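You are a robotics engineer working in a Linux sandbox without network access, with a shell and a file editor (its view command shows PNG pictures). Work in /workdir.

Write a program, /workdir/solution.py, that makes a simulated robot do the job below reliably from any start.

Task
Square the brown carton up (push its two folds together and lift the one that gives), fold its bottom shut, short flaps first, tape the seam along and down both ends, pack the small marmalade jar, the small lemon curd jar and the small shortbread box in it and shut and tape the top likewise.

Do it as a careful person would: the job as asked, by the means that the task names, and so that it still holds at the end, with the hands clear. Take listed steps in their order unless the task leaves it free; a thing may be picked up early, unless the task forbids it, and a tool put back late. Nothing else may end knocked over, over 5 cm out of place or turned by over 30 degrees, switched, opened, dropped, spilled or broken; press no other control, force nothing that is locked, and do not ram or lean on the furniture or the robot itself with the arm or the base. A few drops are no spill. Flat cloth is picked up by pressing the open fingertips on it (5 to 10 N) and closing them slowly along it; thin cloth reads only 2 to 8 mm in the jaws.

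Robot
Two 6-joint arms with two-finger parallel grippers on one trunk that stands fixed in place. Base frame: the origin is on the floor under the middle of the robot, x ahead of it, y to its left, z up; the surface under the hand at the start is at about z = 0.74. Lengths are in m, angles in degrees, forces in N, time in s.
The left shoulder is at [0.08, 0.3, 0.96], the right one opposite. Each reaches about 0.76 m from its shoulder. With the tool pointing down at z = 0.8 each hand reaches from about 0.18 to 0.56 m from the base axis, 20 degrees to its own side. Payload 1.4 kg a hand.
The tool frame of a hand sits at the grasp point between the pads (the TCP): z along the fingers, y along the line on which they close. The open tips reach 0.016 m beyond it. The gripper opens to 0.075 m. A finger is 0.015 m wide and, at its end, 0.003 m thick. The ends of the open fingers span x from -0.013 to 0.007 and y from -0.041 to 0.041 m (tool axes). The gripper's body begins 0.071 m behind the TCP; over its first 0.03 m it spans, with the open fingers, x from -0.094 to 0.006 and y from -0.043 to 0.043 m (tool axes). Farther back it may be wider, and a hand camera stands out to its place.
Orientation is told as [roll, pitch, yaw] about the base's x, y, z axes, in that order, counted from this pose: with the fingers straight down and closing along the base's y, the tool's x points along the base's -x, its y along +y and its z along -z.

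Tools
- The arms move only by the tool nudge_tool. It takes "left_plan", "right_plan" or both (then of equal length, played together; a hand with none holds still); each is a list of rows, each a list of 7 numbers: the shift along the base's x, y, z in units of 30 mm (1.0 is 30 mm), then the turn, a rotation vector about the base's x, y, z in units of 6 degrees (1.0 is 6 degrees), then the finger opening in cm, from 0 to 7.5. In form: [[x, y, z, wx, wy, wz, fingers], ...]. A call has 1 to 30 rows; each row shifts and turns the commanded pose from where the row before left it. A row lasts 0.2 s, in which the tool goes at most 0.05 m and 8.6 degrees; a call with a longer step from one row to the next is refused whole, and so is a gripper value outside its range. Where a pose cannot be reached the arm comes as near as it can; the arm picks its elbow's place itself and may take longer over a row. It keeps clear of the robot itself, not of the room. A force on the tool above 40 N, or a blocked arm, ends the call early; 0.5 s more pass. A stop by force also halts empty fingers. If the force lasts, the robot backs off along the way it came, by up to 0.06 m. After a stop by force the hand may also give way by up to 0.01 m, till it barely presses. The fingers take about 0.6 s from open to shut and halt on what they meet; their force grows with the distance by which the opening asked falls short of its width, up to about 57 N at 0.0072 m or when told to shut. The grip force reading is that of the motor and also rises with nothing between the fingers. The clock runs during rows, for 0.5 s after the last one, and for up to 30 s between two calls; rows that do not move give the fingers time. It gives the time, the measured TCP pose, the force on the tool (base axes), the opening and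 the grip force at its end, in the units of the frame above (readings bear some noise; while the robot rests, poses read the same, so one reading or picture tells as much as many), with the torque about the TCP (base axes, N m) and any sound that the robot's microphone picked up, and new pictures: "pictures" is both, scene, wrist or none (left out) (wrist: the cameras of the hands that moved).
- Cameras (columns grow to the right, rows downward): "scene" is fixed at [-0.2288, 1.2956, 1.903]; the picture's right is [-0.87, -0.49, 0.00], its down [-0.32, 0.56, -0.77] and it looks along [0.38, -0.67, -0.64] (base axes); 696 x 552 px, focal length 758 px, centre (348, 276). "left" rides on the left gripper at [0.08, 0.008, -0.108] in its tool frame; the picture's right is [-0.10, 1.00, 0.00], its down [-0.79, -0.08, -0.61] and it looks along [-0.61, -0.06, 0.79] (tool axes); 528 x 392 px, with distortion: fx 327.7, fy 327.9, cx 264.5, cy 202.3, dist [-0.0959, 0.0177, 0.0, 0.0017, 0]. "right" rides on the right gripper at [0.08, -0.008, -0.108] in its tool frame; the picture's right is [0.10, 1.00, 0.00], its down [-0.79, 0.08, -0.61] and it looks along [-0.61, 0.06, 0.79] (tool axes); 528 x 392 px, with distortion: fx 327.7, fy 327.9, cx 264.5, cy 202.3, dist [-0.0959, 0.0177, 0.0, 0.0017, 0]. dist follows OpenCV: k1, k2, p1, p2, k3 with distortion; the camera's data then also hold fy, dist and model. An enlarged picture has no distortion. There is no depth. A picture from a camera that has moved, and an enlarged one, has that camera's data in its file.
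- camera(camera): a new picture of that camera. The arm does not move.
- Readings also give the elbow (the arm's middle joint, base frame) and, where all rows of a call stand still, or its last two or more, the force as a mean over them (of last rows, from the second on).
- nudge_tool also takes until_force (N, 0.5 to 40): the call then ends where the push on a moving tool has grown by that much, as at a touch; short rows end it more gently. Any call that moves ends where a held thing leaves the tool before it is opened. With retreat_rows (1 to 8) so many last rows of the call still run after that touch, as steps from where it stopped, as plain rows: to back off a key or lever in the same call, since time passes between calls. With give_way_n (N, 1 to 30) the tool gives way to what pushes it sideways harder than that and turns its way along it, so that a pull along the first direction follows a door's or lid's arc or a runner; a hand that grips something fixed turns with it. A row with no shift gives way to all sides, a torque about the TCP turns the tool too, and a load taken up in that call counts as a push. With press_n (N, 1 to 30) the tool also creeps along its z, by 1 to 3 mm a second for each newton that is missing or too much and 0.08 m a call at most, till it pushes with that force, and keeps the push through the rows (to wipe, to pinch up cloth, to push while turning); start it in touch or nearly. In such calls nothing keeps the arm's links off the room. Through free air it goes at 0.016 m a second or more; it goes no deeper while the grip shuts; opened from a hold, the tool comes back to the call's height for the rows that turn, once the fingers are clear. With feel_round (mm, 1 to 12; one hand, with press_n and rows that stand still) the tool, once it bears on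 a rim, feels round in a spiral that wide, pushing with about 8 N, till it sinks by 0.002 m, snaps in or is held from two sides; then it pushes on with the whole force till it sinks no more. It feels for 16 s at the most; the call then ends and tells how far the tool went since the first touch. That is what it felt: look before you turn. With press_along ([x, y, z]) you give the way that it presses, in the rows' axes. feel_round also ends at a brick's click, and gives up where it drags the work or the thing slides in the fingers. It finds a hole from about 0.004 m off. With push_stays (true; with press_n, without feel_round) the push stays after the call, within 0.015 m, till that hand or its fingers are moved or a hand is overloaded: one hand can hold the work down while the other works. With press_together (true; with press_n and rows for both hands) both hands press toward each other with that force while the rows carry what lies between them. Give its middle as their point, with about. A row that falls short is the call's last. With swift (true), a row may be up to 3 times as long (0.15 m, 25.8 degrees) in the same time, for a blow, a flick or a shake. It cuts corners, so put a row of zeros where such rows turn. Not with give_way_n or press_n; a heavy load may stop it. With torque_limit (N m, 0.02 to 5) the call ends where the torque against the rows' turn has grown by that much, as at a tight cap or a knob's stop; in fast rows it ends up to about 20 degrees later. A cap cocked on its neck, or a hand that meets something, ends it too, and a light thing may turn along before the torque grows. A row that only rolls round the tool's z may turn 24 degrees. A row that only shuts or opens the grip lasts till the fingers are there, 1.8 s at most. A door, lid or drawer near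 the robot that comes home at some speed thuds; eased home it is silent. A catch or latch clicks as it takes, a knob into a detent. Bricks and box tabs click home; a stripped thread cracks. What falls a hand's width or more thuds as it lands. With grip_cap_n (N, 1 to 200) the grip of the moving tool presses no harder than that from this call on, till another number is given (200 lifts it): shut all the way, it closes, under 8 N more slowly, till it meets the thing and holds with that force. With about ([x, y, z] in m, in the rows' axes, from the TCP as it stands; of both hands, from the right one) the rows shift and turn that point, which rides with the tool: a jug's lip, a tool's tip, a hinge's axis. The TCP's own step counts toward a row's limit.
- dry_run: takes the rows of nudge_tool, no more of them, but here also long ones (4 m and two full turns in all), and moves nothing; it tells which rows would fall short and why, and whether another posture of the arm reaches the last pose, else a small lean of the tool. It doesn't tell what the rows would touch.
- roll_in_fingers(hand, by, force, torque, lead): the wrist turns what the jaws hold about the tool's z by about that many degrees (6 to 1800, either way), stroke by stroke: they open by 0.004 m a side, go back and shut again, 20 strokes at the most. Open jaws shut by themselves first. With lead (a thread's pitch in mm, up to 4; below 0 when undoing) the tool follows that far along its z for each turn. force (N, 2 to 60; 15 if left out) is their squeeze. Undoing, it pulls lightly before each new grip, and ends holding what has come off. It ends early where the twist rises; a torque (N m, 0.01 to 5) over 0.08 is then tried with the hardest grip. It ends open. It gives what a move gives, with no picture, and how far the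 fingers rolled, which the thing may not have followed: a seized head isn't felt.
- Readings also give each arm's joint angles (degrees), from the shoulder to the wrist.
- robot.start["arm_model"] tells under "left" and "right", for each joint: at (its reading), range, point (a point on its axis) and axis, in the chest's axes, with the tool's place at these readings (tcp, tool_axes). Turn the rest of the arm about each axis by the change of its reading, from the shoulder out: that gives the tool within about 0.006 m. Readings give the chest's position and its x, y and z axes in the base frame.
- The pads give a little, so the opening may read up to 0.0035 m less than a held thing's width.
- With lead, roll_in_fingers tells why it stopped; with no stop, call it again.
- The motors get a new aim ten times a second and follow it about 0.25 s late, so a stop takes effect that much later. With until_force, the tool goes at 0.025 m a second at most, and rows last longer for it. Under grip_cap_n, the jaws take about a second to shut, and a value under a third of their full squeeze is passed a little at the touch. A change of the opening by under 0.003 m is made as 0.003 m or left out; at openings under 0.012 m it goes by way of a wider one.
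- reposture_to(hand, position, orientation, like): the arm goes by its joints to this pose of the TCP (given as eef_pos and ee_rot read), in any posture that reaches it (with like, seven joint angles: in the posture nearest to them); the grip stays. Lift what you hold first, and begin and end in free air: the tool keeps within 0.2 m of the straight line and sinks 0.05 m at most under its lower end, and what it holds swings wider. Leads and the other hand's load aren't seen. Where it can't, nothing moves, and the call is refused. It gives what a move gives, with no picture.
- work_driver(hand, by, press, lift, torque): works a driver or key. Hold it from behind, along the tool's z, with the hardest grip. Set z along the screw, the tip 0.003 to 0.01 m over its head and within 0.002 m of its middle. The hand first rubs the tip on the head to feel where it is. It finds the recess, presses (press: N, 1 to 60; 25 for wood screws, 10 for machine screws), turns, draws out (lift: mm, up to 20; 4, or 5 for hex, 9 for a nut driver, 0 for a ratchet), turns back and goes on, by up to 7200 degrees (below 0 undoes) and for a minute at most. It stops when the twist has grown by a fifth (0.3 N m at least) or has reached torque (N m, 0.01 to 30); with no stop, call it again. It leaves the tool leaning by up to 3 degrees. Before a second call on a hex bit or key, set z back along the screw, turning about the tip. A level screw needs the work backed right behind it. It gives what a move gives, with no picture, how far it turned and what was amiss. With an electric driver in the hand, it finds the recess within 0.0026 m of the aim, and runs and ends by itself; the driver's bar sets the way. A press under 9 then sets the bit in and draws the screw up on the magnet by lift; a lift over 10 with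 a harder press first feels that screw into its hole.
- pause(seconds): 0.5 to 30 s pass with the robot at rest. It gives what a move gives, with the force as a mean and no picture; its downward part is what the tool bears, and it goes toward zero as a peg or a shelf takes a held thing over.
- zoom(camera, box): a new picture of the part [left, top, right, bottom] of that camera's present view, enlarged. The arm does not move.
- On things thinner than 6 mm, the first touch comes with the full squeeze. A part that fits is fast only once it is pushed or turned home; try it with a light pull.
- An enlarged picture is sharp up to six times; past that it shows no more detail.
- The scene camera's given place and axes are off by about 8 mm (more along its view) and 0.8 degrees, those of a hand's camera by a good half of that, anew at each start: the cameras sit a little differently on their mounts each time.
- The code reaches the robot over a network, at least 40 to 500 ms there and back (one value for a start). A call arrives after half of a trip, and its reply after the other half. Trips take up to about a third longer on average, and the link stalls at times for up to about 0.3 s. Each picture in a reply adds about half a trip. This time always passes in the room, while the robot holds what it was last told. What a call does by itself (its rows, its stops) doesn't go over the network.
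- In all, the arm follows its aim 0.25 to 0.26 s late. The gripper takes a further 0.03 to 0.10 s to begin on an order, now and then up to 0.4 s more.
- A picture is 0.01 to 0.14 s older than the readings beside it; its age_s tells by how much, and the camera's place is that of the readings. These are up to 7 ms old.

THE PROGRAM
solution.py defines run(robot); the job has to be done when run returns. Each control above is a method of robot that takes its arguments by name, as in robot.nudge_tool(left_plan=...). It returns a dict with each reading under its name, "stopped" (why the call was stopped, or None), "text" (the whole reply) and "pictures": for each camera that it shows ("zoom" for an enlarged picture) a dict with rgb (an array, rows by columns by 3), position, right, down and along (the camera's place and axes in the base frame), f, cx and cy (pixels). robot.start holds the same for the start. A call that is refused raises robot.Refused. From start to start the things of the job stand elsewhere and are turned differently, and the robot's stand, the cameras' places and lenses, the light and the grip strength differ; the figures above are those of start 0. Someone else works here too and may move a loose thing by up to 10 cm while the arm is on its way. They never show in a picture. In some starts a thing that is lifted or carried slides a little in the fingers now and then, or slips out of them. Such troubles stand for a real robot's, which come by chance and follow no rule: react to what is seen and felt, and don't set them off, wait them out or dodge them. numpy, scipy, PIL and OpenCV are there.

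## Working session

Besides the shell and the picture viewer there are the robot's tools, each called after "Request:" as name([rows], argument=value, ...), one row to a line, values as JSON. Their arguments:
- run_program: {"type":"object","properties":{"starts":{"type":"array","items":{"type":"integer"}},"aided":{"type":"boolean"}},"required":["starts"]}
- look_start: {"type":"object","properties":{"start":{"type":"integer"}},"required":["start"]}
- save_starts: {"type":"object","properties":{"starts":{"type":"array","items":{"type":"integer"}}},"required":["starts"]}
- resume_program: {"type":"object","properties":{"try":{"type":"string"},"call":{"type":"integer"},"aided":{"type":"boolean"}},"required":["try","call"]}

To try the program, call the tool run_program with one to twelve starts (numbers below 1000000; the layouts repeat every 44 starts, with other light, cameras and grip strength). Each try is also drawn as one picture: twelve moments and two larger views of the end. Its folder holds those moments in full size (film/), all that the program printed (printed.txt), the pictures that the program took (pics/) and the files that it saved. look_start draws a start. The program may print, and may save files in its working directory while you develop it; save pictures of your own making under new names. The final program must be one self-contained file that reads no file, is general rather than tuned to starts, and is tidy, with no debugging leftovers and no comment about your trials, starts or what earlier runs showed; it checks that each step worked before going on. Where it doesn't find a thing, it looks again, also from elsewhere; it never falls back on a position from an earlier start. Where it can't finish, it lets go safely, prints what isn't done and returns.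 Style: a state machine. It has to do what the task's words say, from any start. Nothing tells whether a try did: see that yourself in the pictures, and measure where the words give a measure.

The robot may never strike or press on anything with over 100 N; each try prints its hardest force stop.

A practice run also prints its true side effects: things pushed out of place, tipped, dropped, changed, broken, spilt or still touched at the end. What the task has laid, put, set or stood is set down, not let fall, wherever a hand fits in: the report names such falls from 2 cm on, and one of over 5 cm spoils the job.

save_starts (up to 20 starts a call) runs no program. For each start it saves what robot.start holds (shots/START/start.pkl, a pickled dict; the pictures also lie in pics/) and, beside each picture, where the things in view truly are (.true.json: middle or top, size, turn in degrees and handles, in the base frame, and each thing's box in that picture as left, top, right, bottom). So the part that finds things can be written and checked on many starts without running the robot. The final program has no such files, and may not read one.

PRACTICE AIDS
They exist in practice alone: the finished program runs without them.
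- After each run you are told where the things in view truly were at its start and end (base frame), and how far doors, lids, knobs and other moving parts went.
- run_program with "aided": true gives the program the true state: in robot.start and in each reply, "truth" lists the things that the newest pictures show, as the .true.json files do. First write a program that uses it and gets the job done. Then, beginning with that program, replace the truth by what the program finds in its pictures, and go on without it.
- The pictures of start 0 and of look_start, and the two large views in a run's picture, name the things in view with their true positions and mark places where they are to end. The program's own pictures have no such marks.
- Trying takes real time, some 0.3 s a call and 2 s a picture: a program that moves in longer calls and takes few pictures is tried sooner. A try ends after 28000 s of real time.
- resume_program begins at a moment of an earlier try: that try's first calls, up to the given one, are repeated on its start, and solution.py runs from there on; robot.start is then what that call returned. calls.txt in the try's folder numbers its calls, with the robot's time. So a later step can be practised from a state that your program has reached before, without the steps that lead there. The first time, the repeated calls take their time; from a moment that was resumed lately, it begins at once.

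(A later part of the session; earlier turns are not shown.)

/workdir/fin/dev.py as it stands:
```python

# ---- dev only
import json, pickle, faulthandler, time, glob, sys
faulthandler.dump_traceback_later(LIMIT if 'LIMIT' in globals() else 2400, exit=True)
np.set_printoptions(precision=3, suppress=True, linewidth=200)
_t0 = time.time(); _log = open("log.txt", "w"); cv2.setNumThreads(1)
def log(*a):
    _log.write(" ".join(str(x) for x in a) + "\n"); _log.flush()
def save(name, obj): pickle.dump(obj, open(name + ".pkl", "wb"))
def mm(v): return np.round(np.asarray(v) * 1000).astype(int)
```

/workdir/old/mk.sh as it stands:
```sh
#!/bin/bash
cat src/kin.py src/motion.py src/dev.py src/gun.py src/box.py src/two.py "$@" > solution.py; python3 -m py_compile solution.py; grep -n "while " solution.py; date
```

```bash
cd /workdir && ls && wc -l fin/*.py src/*.py tools/*.py && cat mk.sh && cat exp/v1.py
```

```text
L
__pycache__
exp
fin
mk.sh
old
pics
runs
shots
solution.py
src
start0
tools
view
  260 fin/a_geometry.py
  283 fin/b_motion.py
   30 fin/c_views.py
   10 fin/dev.py
   73 src/box.py
   86 src/dev.py
    8 src/gun.py
  154 src/kin.py
  193 src/motion.py
   86 src/two.py
   56 tools/ba.py
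   58 tools/ba2.py
   21 tools/cam.py
   42 tools/clear.py
   29 tools/fake.py
   14 tools/far.py
   32 tools/far2.py
   24 tools/far3.py
   16 tools/fr.py
   20 tools/geo.py
   16 tools/kin0.py
    9 tools/kin1.py
   11 tools/lay.py
   13 tools/m.py
   14 tools/mont.py
   31 tools/ov.py
   10 tools/over.py
   30 tools/search1.py
   17 tools/search2.py
   15 tools/search3.py
    9 tools/search4.py
   18 tools/steer.py
   12 tools/sum.py
   21 tools/t1.py
   23 tools/tape.py
 1744 total
#!/bin/bash
cat fin/[a-c]_*.py fin/dev.py "$@" > solution.py; python3 -m py_compile solution.py; grep -n "while " solution.py; date
def run(robot):
    m=Mover(robot); data=[]; truth={}
    for a,b in zip(SURVEY,SURVEY[::-1]):
        G={h:gaze(vec(*c)*vec(1,SIDE[h],1),vec(t[0],t[1]*SIDE[h],.76),r*SIDE[h]) for h,(c,t,r) in zip(HANDS,(a,b))}
        try: m.travel(grip=7.5,**G)
        except Trouble as e: log(e); continue
        for h in HANDS:
            r=robot.camera(camera=h); data.append((h,m.arms[h].way.copy(),{k:v for k,v in r['pictures'][h].items() if k!='rgb'})); truth.update({t['name']:t for t in r.get('truth') or []})
        log(m.last['clock'],round(time.time()-_t0),round(time.process_time()),mm(m.miss('left')),mm(m.miss('right')))
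    save('survey',dict(data=data,truth=truth))
```

```bash
cd /workdir && cat fin/a_geometry.py
```

```text
"""Square up a flat carton, shut and tape its bottom, pack two jars and a box of shortbread, shut and tape its top."""

import itertools
import math
import re

import cv2
import numpy as np
from numpy.linalg import inv, norm
from scipy.ndimage import map_coordinates
from scipy.sparse import coo_matrix
from scipy.sparse.csgraph import connected_components, dijkstra
from scipy.spatial.transform import Rotation

# ---------------------------------------------------------------- geometry

EX, EY, EZ = np.eye(3)
LEVEL = np.array([1.0, 1.0, 0.0])
TABLE = 0.74


class Trouble(Exception):
    """A step cannot go on as planned."""


def vec(*a):
    return np.array(a, float)


def unit(v):
    return v / norm(v)


def sin(deg):
    return np.sin(np.radians(deg))


def cos(deg):
    return np.cos(np.radians(deg))


def wrap(a, period=360.0):
    return (a + period / 2) % period - period / 2


def heading(deg):
    return vec(cos(deg), sin(deg), 0)


def azimuth(v):
    return math.degrees(math.atan2(v[1], v[0]))


def lean(toward, deg):
    """The direction that is so many degrees off straight down."""
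    return toward * sin(deg) - EZ * cos(deg)


def rot(axis, deg):
    """The rotation about an axis; for an array of angles, an array of them."""
    x, y, z = unit(axis)
    K = np.array([[0, -z, y], [z, 0, -x], [-y, x, 0]])
    deg = np.asarray(deg)[..., None, None]
    return np.eye(3) + sin(deg) * K + (1 - cos(deg)) * (K @ K)


def rotvec(R):
    return Rotation.from_matrix(R).as_rotvec(degrees=True)


def from_rotvec(w):
    return Rotation.from_rotvec(w, degrees=True).as_matrix()


def pose(p, R=np.eye(3)):
    T = np.zeros(np.shape(p)[:-1] + (4, 4))
    T[..., :3, :3], T[..., :3, 3], T[..., 3, 3] = R, p, 1
    return T


def on_table(x, y, yaw=0.0):
    return pose(vec(x, y, TABLE), rot(EZ, yaw))


def shifted(T, d):
    return pose(T[:3, 3] + d, T[:3, :3])


def turned(T, point, axis, deg):
    R = rot(axis, deg)
    return pose(point + R @ (T[:3, 3] - point), R @ T[:3, :3])


def apply(T, points):
    return np.asarray(points, float) @ T[:3, :3].T + T[:3, 3]


def blend(A, B, t):
    w = rotvec(B[:3, :3] @ A[:3, :3].T)
    return pose(A[:3, 3] + t * (B[:3, 3] - A[:3, 3]), from_rotvec(t * w) @ A[:3, :3])


def apart(A, B):
    """Distance and angle between two poses."""
    return norm(A[:3, 3] - B[:3, 3]), norm(rotvec(A[:3, :3] @ B[:3, :3].T))


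def aim(fingers, camera_side):
    """Tool axes with z along `fingers` and x as near as can be to `camera_side`."""
    z = unit(fingers)
    x = unit(camera_side - z * (z @ camera_side))
    return np.column_stack([x, np.cross(z, x), z])


def leaning(toward, deg):
    """Tool axes with the fingers pointing down and toward somewhere, the camera on the side they point away from."""
    return aim(lean(toward, deg), -toward - EZ)


def block(T, low, high):
    """A block between two corners given in the frame T: its pose and its half sizes."""
    low, high = np.array(low, float), np.array(high, float)
    return T @ pose((low + high) / 2), (high - low) / 2


def distance_to(blocks, points):
    """The signed distance from each point to the nearest of the blocks."""
    nearest = np.full(points.shape[:-1], 9.0)
    for T, half in blocks:
        out = np.abs((points - T[:3, 3]) @ T[:3, :3]) - half
        nearest = np.minimum(nearest, norm(np.maximum(out, 0), axis=-1) + np.minimum(out.max(-1), 0))
    return nearest


# ---------------------------------------------------------------- the arms' kinematics and bulk

HANDS = ("left", "right")
SIDE = {"left": 1.0, "right": -1.0}
OTHER = {"left": "right", "right": "left"}
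DOWN = np.diag([-1.0, 1.0, -1.0])
JOINT_RANGE = np.array([[-148, 173], [-88, 118], [2, 175], [-88, 88], [2, 178], [-118, 118]], float)
UPPER_ARM, FOREARM, WRIST_DROP = 0.264, math.hypot(0.245, 0.06), 0.074
FOREARM_BEND = math.atan2(0.06, 0.245)
WRIST_IN_TOOL = vec(-0.044, 0.0, -0.1664)
CAMERA_IN_TOOL = vec(0.08, 0.0, -0.108)
TIP = 0.016
TRUNK = [block(np.eye(4), (-0.06, -0.43, 0.805), (0.16, 0.43, 0.885)), block(np.eye(4), (-0.06, -0.03, 0.8), (0.0, 0.03, 1.6))]

# Balls (x, y, z, radius) in the tool frame that cover one shut finger, and the rest of the gripper.
FINGER_BALLS = np.array([(x, y, z, r) for z, y, r, xs in (
    (0.010, 0.002, 0.007, (0.0,)), (-0.002, 0.003, 0.008, (0.0, -0.013)), (-0.018, 0.004, 0.009, (-0.001, -0.016, -0.030)),
    (-0.036, 0.008, 0.011, (-0.003, -0.022, -0.040, -0.055)), (-0.054, 0.011, 0.013, (-0.006, -0.030, -0.060, -0.085))) for x in xs])
PALM_BALLS = np.array([(x, y, -0.073, 0.017) for x in (-0.010, -0.045, -0.080) for y in (-0.030, 0.0, 0.030)]
                      + [(-0.044, 0, z, 0.034) for z in (-0.100, -0.125, -0.150, -0.175)]
                      + [(x, 0, -0.125, 0.014) for x in (0.0, 0.025, 0.050)] + [(0.085, 0, -0.123, 0.026)])


def tip(p, R):
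    """The tool pose that puts the fingertips at p."""
    return pose(p - R[:, 2] * TIP, R)


def tip_of(T):
    return T[:3, 3] + T[:3, 2] * TIP


def shoulder(hand):
    return vec(0.06, 0.3 * SIDE[hand], 0.96)


def outward(hand, p):
    return unit((p - shoulder(hand)) * LEVEL)


def solve_arm(hand, T):
    """Joint angles for a tool pose; None if it is out of reach."""
    R, s = T[:3, :3], SIDE[hand]
    d = T[:3, 3] + R @ WRIST_IN_TOOL - shoulder(hand)
    q1 = math.atan2(d[1], d[0])
    out, across = vec(math.cos(q1), math.sin(q1), 0), vec(-math.sin(q1), math.cos(q1), 0)
    z = R[:, 2]
    sideways = math.asin(max(-1.0, min(1.0, z @ across)))
    pitch = math.atan2(-(z @ out), -z[2])
    r = d @ out - 0.02 + WRIST_DROP * math.sin(pitch)
    h = d[2] + WRIST_DROP * math.cos(pitch)
    c = (r * r + h * h - UPPER_ARM ** 2 - FOREARM ** 2) / (2 * UPPER_ARM * FOREARM)
    if abs(c) > 1:
        return None
    bend = math.acos(c)
    q2 = math.atan2(r, h) - math.atan2(FOREARM * math.sin(bend), UPPER_ARM + FOREARM * math.cos(bend))
    q3 = bend + FOREARM_BEND
    unrolled = EZ * math.sin(pitch) - out * math.cos(pitch)
    roll = math.atan2(-(unrolled @ R[:, 1]), unrolled @ R[:, 0])
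    return np.degrees([-s * q1, q2, q3, math.pi + pitch - q2 - q3, math.pi / 2 + s * sideways, -s * roll])


def joint_margin(hand, T):
    """Degrees left to the nearest joint stop in this pose; negative where it cannot be reached."""
    q = solve_arm(hand, T)
    return -90.0 if q is None else min((q - JOINT_RANGE[:, 0]).min(), (JOINT_RANGE[:, 1] - q).min(), q[2] - 25)


def eased(hand, T, margin=5):
    """The pose T, leant away from the shoulder no more than the arm needs to get there."""
    p = T[:3, 3]
    axis = np.cross(outward(hand, p), EZ)
    return next((U for U in (turned(T, p, axis, a) for a in range(0, 70, 2)) if joint_margin(hand, U) >= margin), T)


def arm_frames(hand, q):
    """For one or many sets of joint angles: the tool pose, a point on each joint's axis, and those axes."""
    s = SIDE[hand]
    R = rot(EZ, -s * q[..., 0])
    p = shoulder(hand) + 0 * R[..., 0]
    points, axes = [p], [R @ (-s * EZ)]
    links = ((0.02 * EX, EY, 0), (UPPER_ARM * EZ, EY, 90), (vec(0.245, 0, 0.06), EY, 90), (-WRIST_DROP * EZ, s * EX, 90), (0 * EX, s * EZ, 0))
    for i, (offset, axis, zero) in enumerate(links):
        p = p + R @ offset
        points.append(p)
        axes.append(R @ axis)
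        R = R @ rot(axis, q[..., i + 1] - zero)
    R = R @ DOWN
    return pose(p - R @ WRIST_IN_TOOL, R), np.stack(points, -2), np.stack(axes, -2)


def tool_pose(hand, q):
    return arm_frames(hand, q)[0]


def jacobian(hand, q):
    T, points, axes = arm_frames(hand, q)
    return np.vstack([np.cross(axes, T[:3, 3] - points).T, axes.T])


def weight_torque(hand, q):
    """What the wrist's and the gripper's weight asks of each joint."""
    T, points, axes = arm_frames(hand, q)
    masses = ((1.0, points[1:3].mean(0), 2), (0.9, points[2:4].mean(0), 3), (0.4, points[3], 3),
              (0.4, points[3:5].mean(0), 4), (0.35, points[4], 5), (0.7, apply(T, (-0.035, 0, -0.085)), 6))
    return sum((np.cross(centre - points, -9.81 * mass * EZ) * axes).sum(1) * (np.arange(6) < joints) for mass, centre, joints in masses)


def arm_balls(hand, q, opening, held=()):
    """Centres and radii of balls that cover the arm and what it holds, for one or many sets of joint angles."""
    T, points, axes = arm_frames(hand, q)
    finger = FINGER_BALLS + vec(0, opening / 2, 0, 0)
    tool = np.vstack([finger, finger * vec(1, -1, 1, 1), PALM_BALLS, *held])
    _, root, elbow, knuckle, wrist, _ = np.moveaxis(points, -2, 0)
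    motor = axes[..., 4, :] * SIDE[hand]
    links = [(wrist + motor * 0.04, 0.045), (wrist + motor * 0.075, 0.045), (knuckle, 0.052), ((knuckle + wrist) / 2 + motor * 0.03, 0.042)]
    links += [(knuckle + t * (elbow - knuckle), 0.04) for t in np.linspace(0.2, 1, 6)]
    links += [(elbow + t * (root - elbow), 0.042) for t in (0.17, 0.34, 0.5)]
    centres = tool[:, :3] @ np.swapaxes(T[..., :3, :3], -1, -2) + T[..., None, :3, 3]
    return np.concatenate([centres, np.stack([c for c, _ in links], -2)], -2), np.r_[tool[:, 3], [r for _, r in links]]


def gaze(camera, target, roll=0.0):
    """The tool pose in which the hand's camera stands there and has the target in the part of its view clear of the fingers."""
    R = aim(target - camera, -EZ) @ rot(EZ, roll) @ rot(EY, 22)
    return pose(camera - R @ CAMERA_IN_TOOL, R)
```

```bash
cd /workdir && cat fin/b_motion.py fin/c_views.py fin/dev.py
```

```text
# ---------------------------------------------------------------- moving the arms

JOINT_LAG = vec(0.4, 1.1, 1.0, 1.2, 1.4, 1.0)
JOINT_STIFFNESS = vec(80, 80, 80, 10, 10, 10)
JOINT_FLEX = vec(0, 0.04, -0.02, 0.35, 0.45, 0)
JOINT_PLAY = vec(0.17, 0.05, 0.03, 0.07, 0.12, 0.12)
CLEARANCE = 0.022


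def read_pose(reply, hand):
    R = Rotation.from_euler("xyz", reply[hand + "_ee_rot"], degrees=True).as_matrix() @ DOWN
    return pose(reply[hand + "_eef_pos"], R)


def camera_pose(shot):
    return pose(shot["position"], Rotation.from_matrix(np.column_stack([shot["right"], shot["down"], shot["along"]])).as_matrix())


class Arm:
    """One arm: where it is wanted, what it was told, and how far each joint must be led against its friction and give."""

    def __init__(self, hand, start):
        self.hand = hand
        self.grip = min(7.5, round(start[hand + "_gripper_width"] * 100, 1))
        self.bias, self.lag, self.way = np.zeros(6), JOINT_LAG.copy(), np.zeros(6)
        self.offset, self.mount_error = np.zeros(6), np.eye(4)
        self.mount = inv(read_pose(start, hand)) @ camera_pose(start["pictures"][hand])
        self.carry()
        self.forget(start)

    def carry(self, balls=(), weight=0.0, centre=0 * EZ, working_point=TIP * EZ):
        """Note what the hand holds, in the tool frame; with nothing given, it is empty."""
        self.held, self.load, self.load_point, self.push_point = balls, weight, centre, working_point

    def forget(self, reply):
        """Start afresh from where the arm stands."""
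        self.told, self.goal = read_pose(reply, self.hand), self.place(reply)
        self.q = self.joints(self.goal)
        self.way, self.trim, self.run, self.push = np.zeros((4, 6))

    def joints(self, T):
        q = solve_arm(self.hand, T)
        if q is None:
            raise Trouble(f"the {self.hand} hand cannot reach {np.round(T[:3, 3], 3)}")
        return q

    def slack(self, q):
        """How far weight and play put the links from what the motors read."""
        return JOINT_FLEX * weight_torque(self.hand, q) - JOINT_PLAY * self.way

    def place(self, reply):
        """Where the tool truly is at these readings."""
        q = self.joints(read_pose(reply, self.hand))
        return tool_pose(self.hand, q + self.offset + self.slack(q))

    def balls(self, q=None):
        return arm_balls(self.hand, self.q if q is None else q, self.grip / 100, self.held)

    def order(self):
        R, weight = self.goal[:3, :3], self.load * EZ
        wrench = self.push + np.r_[weight, np.cross(R @ self.push_point, self.push[:3]) + np.cross(R @ self.load_point, weight)]
        give = np.degrees(jacobian(self.hand, self.q).T @ wrench / JOINT_STIFFNESS)
        q = self.q - self.offset - self.slack(self.q) + self.bias + self.way * self.lag + self.trim + give
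        return tool_pose(self.hand, np.clip(q, JOINT_RANGE[:, 0] + 0.5, JOINT_RANGE[:, 1] - 0.5))

    def head_for(self, T, push):
        """The order that brings the arm one step on, to T, pushing there with the given force."""
        q = self.joints(T)
        step = q - self.q
        self.run = np.where(self.run * step >= 0, self.run + step, step)
        flips = (np.abs(self.run) > 0.15) & (np.sign(self.run) != self.way)
        self.way = np.where(flips, np.sign(self.run), self.way)
        self.trim[flips] = 0
        self.q, self.goal, self.push = q, T, push
        return self.order()

    def learn(self, T):
        """Take in how a move through free air ended."""
        short = np.clip(self.q - self.joints(T), -2, 2)
        went = np.abs(self.run) > 2.0
        self.bias += np.where(went, 0.35 * short, 0)
        self.lag = np.clip(self.lag + np.where(went, 0.25 * short * self.way, 0), 0.5 * JOINT_LAG, 1.8 * JOINT_LAG)

    def correct(self, T):
        """The order that takes up what is left between T and the goal."""
        short = np.clip(self.q - self.joints(T), -4, 4)
        off = np.abs(short) > 0.12
        back = off & (np.sign(short) != self.way)
        self.trim = np.where(back, 0, self.trim + np.where(off, short, 0))
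        self.way = np.where(back, np.sign(short), self.way)
        self.run = np.where(back, 0, self.run)
        return self.order()


def between_balls(a, b):
    """For each of the balls a, its gap to the nearest of the balls b."""
    return (norm(a[0][..., None, :] - b[0][..., None, :, :], axis=-1) - b[1]).min(-1) - a[1]


def room_around(balls, blocks, other=None):
    """For each ball, its gap to the table, the trunk, the blocks and the other arm's balls."""
    centres, radii = balls
    gaps = np.minimum(distance_to(TRUNK + blocks, centres), centres[..., 2] - TABLE) - radii
    return gaps if other is None else np.minimum(gaps, between_balls(balls, other) - 0.012)


def rows_between(hand, a, b):
    """Joint angles on the straight way from a to b, a row's travel apart."""
    T = tool_pose(hand, np.linspace(a, b, 7))
    n = max(1, math.ceil(6 * max(max(d / 0.04, turn / 7.6) for d, turn in map(apart, T, T[1:]))))
    return np.linspace(a, b, n + 1)[1:]


def route(arm, end, blocks, other):
    """Joint angles, row by row, that take the arm to `end` clear of the blocks and the other arm."""
    hand, ends = arm.hand, np.array([arm.q, end])
    at_ends = arm.balls(ends)
    room_at_ends = room_around(at_ends, blocks, other)
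    nodes = list(ends)
    for T in tool_pose(hand, ends):
        back, aside = -T[:3, 2], EY * SIDE[hand]
        for shift in (EZ * 0.04, EZ * 0.09, EZ * 0.16, back * 0.05, back * 0.08 + EZ * 0.06, aside * 0.06, aside * 0.1 + EZ * 0.06):
            U = eased(hand, shifted(T, shift))
            nodes += [solve_arm(hand, U)] if joint_margin(hand, U) > 2 else []
    dice = np.random.default_rng(0)
    spread = ends[0] + dice.random((40, 1)) * (end - ends[0]) + dice.normal(vec(-5, -8, -8, 0, 0, 0), vec(15, 12, 15, 20, 15, 25), (40, 6))
    nodes = np.vstack([nodes, np.clip(spread, JOINT_RANGE[:, 0] + vec(9, 9, 28, 6, 25, 6), JOINT_RANGE[:, 1] - vec(9, 9, 9, 6, 25, 6))])

    def clear(q, margin):
        balls = arm.balls(q)
        moved = norm(balls[0][:, None] - at_ends[0], axis=-1)
        needed = np.minimum(margin, (room_at_ends + moved * margin * 8 - 0.003).min(1))
        return (room_around(balls, blocks, other) >= needed).all(1)

    for margin in (CLEARANCE, CLEARANCE / 3):
        usable = clear(nodes, margin)
        cost = (norm((nodes[:, None] - nodes) * vec(1.5, 1.5, 1.3, 1, 1, 0.8), axis=-1) + 8) * np.outer(usable, usable)
        checked = set()
        for _ in range(150):
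            before, path = dijkstra(cost, indices=1, return_predecessors=True)[1], [0]
            if before[0] < 0:
                break
            for _ in nodes:
                path += [before[path[-1]]] if path[-1] != 1 else []
            for a, b in set(zip(path, path[1:])) - checked:
                checked.add((a, b))
                if not clear(np.linspace(nodes[a], nodes[b], 3 + int(cost[a, b] / 3.5)), margin).all():
                    cost[a, b] = cost[b, a] = 0
                    break
            else:
                return np.vstack([rows_between(hand, nodes[a], nodes[b]) for a, b in zip(path, path[1:])])
    raise Trouble(f"the {hand} hand finds no free way")


class Mover:
    """Both arms, moved along paths of tool poses in the base frame."""

    def __init__(self, robot):
        self.robot = robot
        self.last = robot.start
        self.heard = ""
        self.arms = {h: Arm(h, robot.start) for h in HANDS}

    def obstacles(self):
        return []

    def take(self, reply):
        self.last = reply
        self.heard += " ".join(re.findall(r"heard:.*", reply["text"]))
        return reply

    def at(self, hand):
        return self.arms[hand].place(self.last)

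    def goal(self, hand):
        return self.arms[hand].goal

    def width(self, hand):
        return self.last[hand + "_gripper_width"]

    def miss(self, hand):
        """How far the fingertips are from where they were sent."""
        return tip_of(self.at(hand)) - tip_of(self.goal(hand))

    def send(self, orders, loose=False, **options):
        """Play a list of orders (a pose and an opening each) for each hand. With `loose`, things may part from the fingers."""
        hands = list(orders)
        told, grips = {h: [self.arms[h].told] for h in hands}, {h: [None] for h in hands}
        for ends in zip(*orders.values()):
            starts = [told[h][-1] for h in hands]
            gaps = np.array([apart(A, B) for A, (B, _) in zip(starts, ends)])
            n = max(1, math.ceil((gaps / (0.048, 8.4)).max()))
            for h, A, (B, grip) in zip(hands, starts, ends):
                told[h] += [blend(A, B, (i + 1) / n) for i in range(n)]
                grips[h] += [grip] * n
        total = len(told[hands[0]]) - 1
        size = math.ceil(total / math.ceil(total / 30))

        def row(h, i):
            A, B = told[h][i], told[h][i + 1]
            return [float(x) for x in (*((B[:3, 3] - A[:3, 3]) / 0.03), *(rotvec(B[:3, :3] @ A[:3, :3].T) / 6), grips[h][i + 1])]

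        for a in range(0, total, size):
            b = min(total, a + size)
            reply = self.take(self.robot.nudge_tool(**{h + "_plan": [row(h, i) for i in range(a, b)] for h in hands}, **options))
            stop = reply["stopped"] or ("a row fell short" if "out of reach" in reply["text"] else "")
            if loose and "left the tool" in stop:
                stopped_in = re.search(r"row (\d+)", stop)
                at = min(total, a + int(stopped_in[1]) + 1) if stopped_in else b
                for h in hands:
                    self.arms[h].told = read_pose(reply, h)
                return self.send({h: list(zip(told[h][at:], grips[h][at:])) for h in hands}, at < total, **options)
            if stop:
                for h in hands:
                    self.arms[h].forget(reply)
                raise Trouble(stop.split(";")[0])
            for h in hands:
                self.arms[h].told = told[h][b]

    def move(self, step=0.03, deg=5.5, grip=None, rest=0, loose=False, **paths):
        """Move hands in step through their lists of stations: a pose, or a pose with a force to push with and an opening."""
        paths = {h: p if isinstance(p, list) else [p] for h, p in paths.items()}
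        steps = {h: [(self.goal(h), self.arms[h].push, self.arms[h].grip if grip is None else grip)] for h in paths}
        for i in range(max(map(len, paths.values()))):
            legs = {}
            for h, p in paths.items():
                end = p[min(i, len(p) - 1)]
                end = end if isinstance(end, tuple) else (end,)
                T, push, opening = *end, *(None, 0 * EZ, steps[h][-1][2])[len(end):]
                legs[h] = (*steps[h][-1], T, np.r_[push, 0, 0, 0][:6], opening)
            sizes = np.array([(*apart(A, B), norm(g - f)) for A, f, _, B, g, _ in legs.values()])
            n = max(1, math.ceil((sizes / (step, deg, 3.0)).max() - 1e-6))
            for h, (A, f, a, B, g, b) in legs.items():
                steps[h] += [(blend(A, B, t), f + t * (g - f), round(a + t * (b - a), 2)) for t in np.arange(1, n + 1) / n]
        for h in paths:
            for T, _, _ in steps[h]:
                self.arms[h].joints(T)
        for h in paths:
            self.arms[h].grip = steps[h][-1][2]
        self.send({h: [(self.arms[h].head_for(T, f), g) for T, f, g in p[1:] + p[-1:] * rest] for h, p in steps.items()}, loose)

    def travel(self, grip=None, settle=None, **goals):
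        """Take one hand or both through free air to these poses, round whatever is in the way."""
        blocks, ends = self.obstacles(), {h: self.arms[h].joints(T) for h, T in goals.items()}
        wanted = {h: self.arms[h].grip if grip is None else grip for h in goals}
        for h in goals:
            self.arms[h].grip = max(self.arms[h].grip, wanted[h])
        for order in itertools.permutations(goals):
            stands, ways = {h: self.arms[h].q for h in HANDS}, {}
            try:
                for h in order:
                    ways[h] = route(self.arms[h], ends[h], blocks, self.arms[OTHER[h]].balls(stands[OTHER[h]]))
                    stands[h] = ends[h]
                break
            except Trouble:
                continue
        else:
            raise Trouble(f"the {' or '.join(goals)} hand finds no free way")
        turns = [[h] for h in order]
        if len(order) == 2:
            rows = np.arange(max(map(len, ways.values())))
            if between_balls(*(self.arms[h].balls(ways[h][np.minimum(rows, len(ways[h]) - 1)]) for h in HANDS)).min() > 0.035:
                turns = [order]
        for hands in turns:
            self.move(step=0.06, deg=11, **{h: [(T, 0 * EZ, wanted[h]) for T in tool_pose(h, ways[h])] for h in hands})
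            for h in hands:
                self.arms[h].learn(self.at(h))
        if settle:
            self.settle(goals, settle)

    def settle(self, hands, within=0.003, tries=2):
        """Take up the last millimetres of a move in free air."""
        for _ in range(tries):
            off = [h for h in hands if norm(self.miss(h)) > within or apart(self.at(h), self.goal(h))[1] > 1.5]
            if off:
                self.send({h: [(self.arms[h].correct(self.at(h)), self.arms[h].grip)] for h in off})

    def fingers(self, hand, opening, force=200):
        self.arms[hand].grip = opening
        self.send({hand: [(self.arms[hand].told, opening)] * 3}, True, grip_cap_n=force)
        return self.width(hand)


# ---------------------------------------------------------------- the hands' cameras

# Where the left hand's camera stands, what it looks at and how it is rolled; the right hand's are mirrored.
SURVEY = (((0.22, 0.25, 1.10), (0.31, 0.39), 0), ((0.20, 0.31, 1.12), (0.50, 0.33), 0), ((0.26, 0.35, 1.00), (0.60, 0.02), -20),
          ((0.30, 0.37, 1.08), (0.55, 0.08), 35), ((0.33, 0.30, 1.06), (0.62, 0.05), 75), ((0.19, 0.24, 1.13), (0.50, 0.0), 0),
          ((0.24, 0.22, 1.00), (0.68, 0.0), 15), ((0.30, 0.17, 1.04), (0.65, 0.0), -75), ((0.25, 0.12, 1.05), (0.62, 0.15), -35),
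          ((0.22, 0.13, 1.10), (0.34, -0.01), 0))


class View:
    """A picture from a hand's camera, freed of distortion, and where it was taken."""

    def __init__(self, arm, shot):
        self.arm = arm
        self.lens = np.array([[shot["f"], 0, shot["cx"] - 0.5], [0, shot.get("fy", shot["f"]), shot["cy"] - 0.5], [0, 0, 1]])
        self.rgb = cv2.undistort(shot["rgb"], self.lens, np.array(shot.get("dist", [0] * 5), float))
        read = arm.joints(camera_pose(shot) @ inv(arm.mount))
        self.q = read + arm.slack(read)
        self.opening = arm.grip / 100
        self.locate()

    def locate(self):
        self.pose = tool_pose(self.arm.hand, self.q + self.arm.offset) @ self.arm.mount @ self.arm.mount_error

    def project(self, points):
        """Pixel places of points in the base frame."""
        p = (points - self.pose[:3, 3]) @ self.pose[:3, :3]
        return p[..., :2] / np.maximum(p[..., 2:], 0.01) * self.lens.diagonal()[:2] + self.lens[:2, 2]

# ---- dev only
import json, pickle, faulthandler, time, glob, sys
faulthandler.dump_traceback_later(LIMIT if 'LIMIT' in globals() else 2400, exit=True)
np.set_printoptions(precision=3, suppress=True, linewidth=200)
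_t0 = time.time(); _log = open("log.txt", "w"); cv2.setNumThreads(1)
def log(*a):
    _log.write(" ".join(str(x) for x in a) + "\n"); _log.flush()
def save(name, obj): pickle.dump(obj, open(name + ".pkl", "wb"))
def mm(v): return np.round(np.asarray(v) * 1000).astype(int)
```

Request:
run_program(starts=[0,1,2,3,4,5,6,7,8,9,10,11], aided=true)

```text
start 0: the program ran to its end; ended at 35 s after 30 calls; force stops 0; side effects: none; picture: runs/069_start0/film.png
truly, at the start (base frame, m): brown carton middle [0.387, 0.174, 0.742], turned -84.0 degrees; small marmalade jar middle [0.463, 0.469, 0.771], turned -96.0 degrees; brown carton inside top [0.348, 0.17, 0.813], turned -84.0 degrees; small lemon curd jar middle [0.307, 0.441, 0.771], turned 56.0 degrees; small shortbread box middle [0.254, -0.12, 0.76], turned 3.0 degrees; brown carton back bottom flap middle [0.321, 0.026, 0.751], turned to 0.0 degrees (shut 90.0, open 0.0); brown carton left bottom flap middle [0.307, 0.196, 0.748], turned to 0.0 degrees (shut 90.0, open 0.0); brown carton back wall middle [0.402, 0.035, 0.751], turned to 178.0 degrees (shut 90.0, open 0.0); brown carton front bottom flap middle [0.306, 0.166, 0.742], turned to 0.0 degrees (shut 90.0, open 0.0); brown carton left wall middle [0.384, 0.204, 0.748], turned to 2.0 degrees (shut 90.0, open 0.0); brown carton back top flap middle [0.482, 0.043, 0.751], turned to 0.0 degrees (shut 90.0, open 0.0); brown carton left top flap middle [0.461, 0.212, 0.748], turned to 0.0 degrees (shut 90.0, open 0.0); brown carton front top flap middle [0.468, 0.182, 0.742], turned to 0.0 degrees (shut 90.0, open 0.0); red tape gun middle [0.459, -0.304, 0.769], turned 12.0 degrees
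truly, at the end (base frame, m): brown carton middle [0.387, 0.174, 0.742], turned -84.0 degrees; small marmalade jar middle [0.463, 0.469, 0.771], turned -96.0 degrees; brown carton inside top [0.348, 0.17, 0.813], turned -84.0 degrees; small lemon curd jar middle [0.307, 0.441, 0.771], turned 56.0 degrees; small shortbread box middle [0.254, -0.12, 0.76], turned 3.0 degrees; brown carton back bottom flap middle [0.321, 0.026, 0.751], turned to 0.0 degrees (shut 90.0, open 0.0); brown carton front bottom flap middle [0.306, 0.166, 0.742], turned to 0.0 degrees (shut 90.0, open 0.0); brown carton back wall middle [0.402, 0.035, 0.751], turned to 178.0 degrees (shut 90.0, open 0.0); brown carton left bottom flap middle [0.307, 0.196, 0.748], turned to 0.0 degrees (shut 90.0, open 0.0); brown carton left wall middle [0.384, 0.204, 0.748], turned to 2.0 degrees (shut 90.0, open 0.0); red tape gun middle [0.459, -0.304, 0.769], turned 12.0 degrees; brown carton back top flap middle [0.482, 0.043, 0.751], turned to 0.0 degrees (shut 90.0, open 0.0); brown carton front top flap middle [0.468, 0.182, 0.742], turned to 0.0 degrees (shut 90.0, open 0.0); brown carton left top flap middle [0.461, 0.212, 0.748], turned to 0.0 degrees (shut 90.0, open 0.0)
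truly, parts that move: brown carton back bottom flap turns from 90 (shut) to 0 (open) degrees: 0 at the start, 0 to 0 on the way, 0 at the end; brown carton left bottom flap turns from 90 (shut) to 0 (open) degrees: 0 at the start, 0 to 0 on the way, 0 at the end; brown carton back wall turns from 90 (shut) to 0 (open) degrees: 178 at the start, 178 to 178 on the way, 178 at the end; brown carton front bottom flap turns from 90 (shut) to 0 (open) degrees: 0 at the start, 0 to 0 on the way, 0 at the end; brown carton left wall turns from 90 (shut) to 0 (open) degrees: 2 at the start, 2 to 2 on the way, 2 at the end; brown carton back top flap turns from 90 (shut) to 0 (open) degrees: 0 at the start, 0 to 0 on the way, 0 at the end; brown carton left top flap turns from 90 (shut) to 0 (open) degrees: 0 at the start, 0 to 0 on the way, 0 at the end; brown carton front top flap turns from 90 (shut) to 0 (open) degrees: 0 at the start, 0 to 0 on the way, 0 at the end

start 1: the program ran to its end; ended at 32 s after 30 calls; force stops 0; side effects: none; picture: runs/069_start1/film.png
truly, at the start (base frame, m): brown carton middle [0.401, -0.012, 0.742], turned -84.0 degrees; small marmalade jar middle [0.409, 0.287, 0.771], turned -55.0 degrees; brown carton inside top [0.362, -0.016, 0.813], turned -84.0 degrees; small lemon curd jar middle [0.566, 0.194, 0.771], turned -45.0 degrees; small shortbread box middle [0.426, -0.307, 0.76], turned 155.0 degrees; brown carton back bottom flap middle [0.335, -0.159, 0.751], turned to 0.0 degrees (shut 90.0, open 0.0); brown carton back wall middle [0.416, -0.151, 0.751], turned to 178.0 degrees (shut 90.0, open 0.0); brown carton front bottom flap middle [0.32, -0.02, 0.742], turned to 0.0 degrees (shut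 90.0, open 0.0); brown carton left bottom flap middle [0.321, 0.01, 0.748], turned to 0.0 degrees (shut 90.0, open 0.0); brown carton left wall middle [0.398, 0.018, 0.748], turned to 2.0 degrees (shut 90.0, open 0.0); brown carton back top flap middle [0.497, -0.142, 0.751], turned to 0.0 degrees (shut 90.0, open 0.0); brown carton front top flap middle [0.482, -0.003, 0.742], turned to 0.0 degrees (shut 90.0, open 0.0); brown carton left top flap middle [0.475, 0.026, 0.748], turned to 0.0 degrees (shut 90.0, open 0.0); red tape gun middle [0.443, -0.441, 0.769], turned 3.0 degrees
truly, at the end (base frame, m): brown carton middle [0.401, -0.012, 0.742], turned -84.0 degrees; small marmalade jar middle [0.409, 0.287, 0.771], turned -55.0 degrees; brown carton inside top [0.362, -0.016, 0.813], turned -84.0 degrees; small lemon curd jar middle [0.566, 0.194, 0.771], turned -45.0 degrees; small shortbread box middle [0.426, -0.307, 0.76], turned 155.0 degrees; brown carton left bottom flap middle [0.321, 0.01, 0.748], turned to 0.0 degrees (shut 90.0, open 0.0); brown carton front bottom flap middle [0.32, -0.02, 0.742], turned to 0.0 degrees (shut 90.0, open 0.0); brown carton left wall middle [0.398, 0.018, 0.748], turned to 2.0 degrees (shut 90.0, open 0.0); brown carton back bottom flap middle [0.335, -0.159, 0.751], turned to 0.0 degrees (shut 90.0, open 0.0); red tape gun middle [0.443, -0.441, 0.769], turned 3.0 degrees; brown carton left top flap middle [0.475, 0.026, 0.748], turned to 0.0 degrees (shut 90.0, open 0.0); brown carton back wall middle [0.416, -0.151, 0.751], turned to 178.0 degrees (shut 90.0, open 0.0); brown carton front top flap middle [0.482, -0.003, 0.742], turned to 0.0 degrees (shut 90.0, open 0.0); brown carton back top flap middle [0.497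, -0.142, 0.751], turned to 0.0 degrees (shut 90.0, open 0.0)
truly, parts that move: brown carton back bottom flap turns from 90 (shut) to 0 (open) degrees: 0 at the start, 0 to 0 on the way, 0 at the end; brown carton back wall turns from 90 (shut) to 0 (open) degrees: 178 at the start, 178 to 178 on the way, 178 at the end; brown carton front bottom flap turns from 90 (shut) to 0 (open) degrees: 0 at the start, 0 to 0 on the way, 0 at the end; brown carton left bottom flap turns from 90 (shut) to 0 (open) degrees: 0 at the start, 0 to 0 on the way, 0 at the end; brown carton left wall turns from 90 (shut) to 0 (open) degrees: 2 at the start, 2 to 2 on the way, 2 at the end; brown carton back top flap turns from 90 (shut) to 0 (open) degrees: 0 at the start, 0 to 0 on the way, 0 at the end; brown carton front top flap turns from 90 (shut) to 0 (open) degrees: 0 at the start, 0 to 0 on the way, 0 at the end; brown carton left top flap turns from 90 (shut) to 0 (open) degrees: 0 at the start, 0 to 0 on the way, 0 at the end

start 2: the program ran to its end; ended at 37 s after 30 calls; force stops 0; side effects: none; picture: runs/069_start2/film.png
truly, at the start (base frame, m): brown carton middle [0.297, 0.119, 0.742], turned -80.0 degrees; small marmalade jar middle [0.463, 0.412, 0.771], turned -5.0 degrees; brown carton inside top [0.258, 0.112, 0.813], turned -80.0 degrees; small lemon curd jar middle [0.306, 0.409, 0.771], turned -149.0 degrees; small shortbread box middle [0.487, -0.15, 0.76], turned 170.0 degrees; brown carton back bottom flap middle [0.241, -0.033, 0.751], turned to 0.0 degrees (shut 90.0, open 0.0); brown carton back wall middle [0.321, -0.019, 0.751], turned to 178.0 degrees (shut 90.0, open 0.0); brown carton back top flap middle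 [0.401, -0.005, 0.751], turned to 0.0 degrees (shut 90.0, open 0.0); brown carton left wall middle [0.292, 0.149, 0.748], turned to 2.0 degrees (shut 90.0, open 0.0); brown carton left top flap middle [0.369, 0.162, 0.748], turned to 0.0 degrees (shut 90.0, open 0.0); brown carton front bottom flap middle [0.217, 0.105, 0.742], turned to 0.0 degrees (shut 90.0, open 0.0); brown carton left bottom flap middle [0.216, 0.135, 0.748], turned to 0.0 degrees (shut 90.0, open 0.0); brown carton front top flap middle [0.378, 0.133, 0.742], turned to 0.0 degrees (shut 90.0, open 0.0); red tape gun middle [0.407, -0.318, 0.769], turned 9.0 degrees; carton leaflet middle [0.682, 0.189, 0.873], turned -95.0 degrees
truly, at the end (base frame, m): brown carton middle [0.297, 0.119, 0.742], turned -80.0 degrees; small marmalade jar middle [0.463, 0.412, 0.771], turned -5.0 degrees; brown carton inside top [0.258, 0.112, 0.813], turned -80.0 degrees; small lemon curd jar middle [0.306, 0.409, 0.771], turned -149.0 degrees; small shortbread box middle [0.487, -0.15, 0.76], turned 170.0 degrees; brown carton back wall middle [0.321, -0.019, 0.751], turned to 178.0 degrees (shut 90.0, open 0.0); brown carton left wall middle [0.292, 0.149, 0.748], turned to 2.0 degrees (shut 90.0, open 0.0); brown carton front bottom flap middle [0.217, 0.105, 0.742], turned to 0.0 degrees (shut 90.0, open 0.0); brown carton back bottom flap middle [0.241, -0.033, 0.751], turned to 0.0 degrees (shut 90.0, open 0.0); brown carton left bottom flap middle [0.216, 0.135, 0.748], turned to 0.0 degrees (shut 90.0, open 0.0); red tape gun middle [0.407, -0.318, 0.769], turned 9.0 degrees; brown carton left top flap middle [0.369, 0.162, 0.748], turned to 0.0 degrees (shut 90.0, open 0.0); brown carton front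 top flap middle [0.378, 0.133, 0.742], turned to 0.0 degrees (shut 90.0, open 0.0); brown carton back top flap middle [0.401, -0.005, 0.751], turned to 0.0 degrees (shut 90.0, open 0.0)
truly, parts that move: brown carton back bottom flap turns from 90 (shut) to 0 (open) degrees: 0 at the start, 0 to 0 on the way, 0 at the end; brown carton back wall turns from 90 (shut) to 0 (open) degrees: 178 at the start, 178 to 178 on the way, 178 at the end; brown carton back top flap turns from 90 (shut) to 0 (open) degrees: 0 at the start, 0 to 0 on the way, 0 at the end; brown carton left wall turns from 90 (shut) to 0 (open) degrees: 2 at the start, 2 to 2 on the way, 2 at the end; brown carton left top flap turns from 90 (shut) to 0 (open) degrees: 0 at the start, 0 to 0 on the way, 0 at the end; brown carton front bottom flap turns from 90 (shut) to 0 (open) degrees: 0 at the start, 0 to 0 on the way, 0 at the end; brown carton left bottom flap turns from 90 (shut) to 0 (open) degrees: 0 at the start, 0 to 0 on the way, 0 at the end; brown carton front top flap turns from 90 (shut) to 0 (open) degrees: 0 at the start, 0 to 0 on the way, 0 at the end

start 3: the program ran to its end; ended at 39 s after 30 calls; force stops 0; side effects: none; picture: runs/069_start3/film.png
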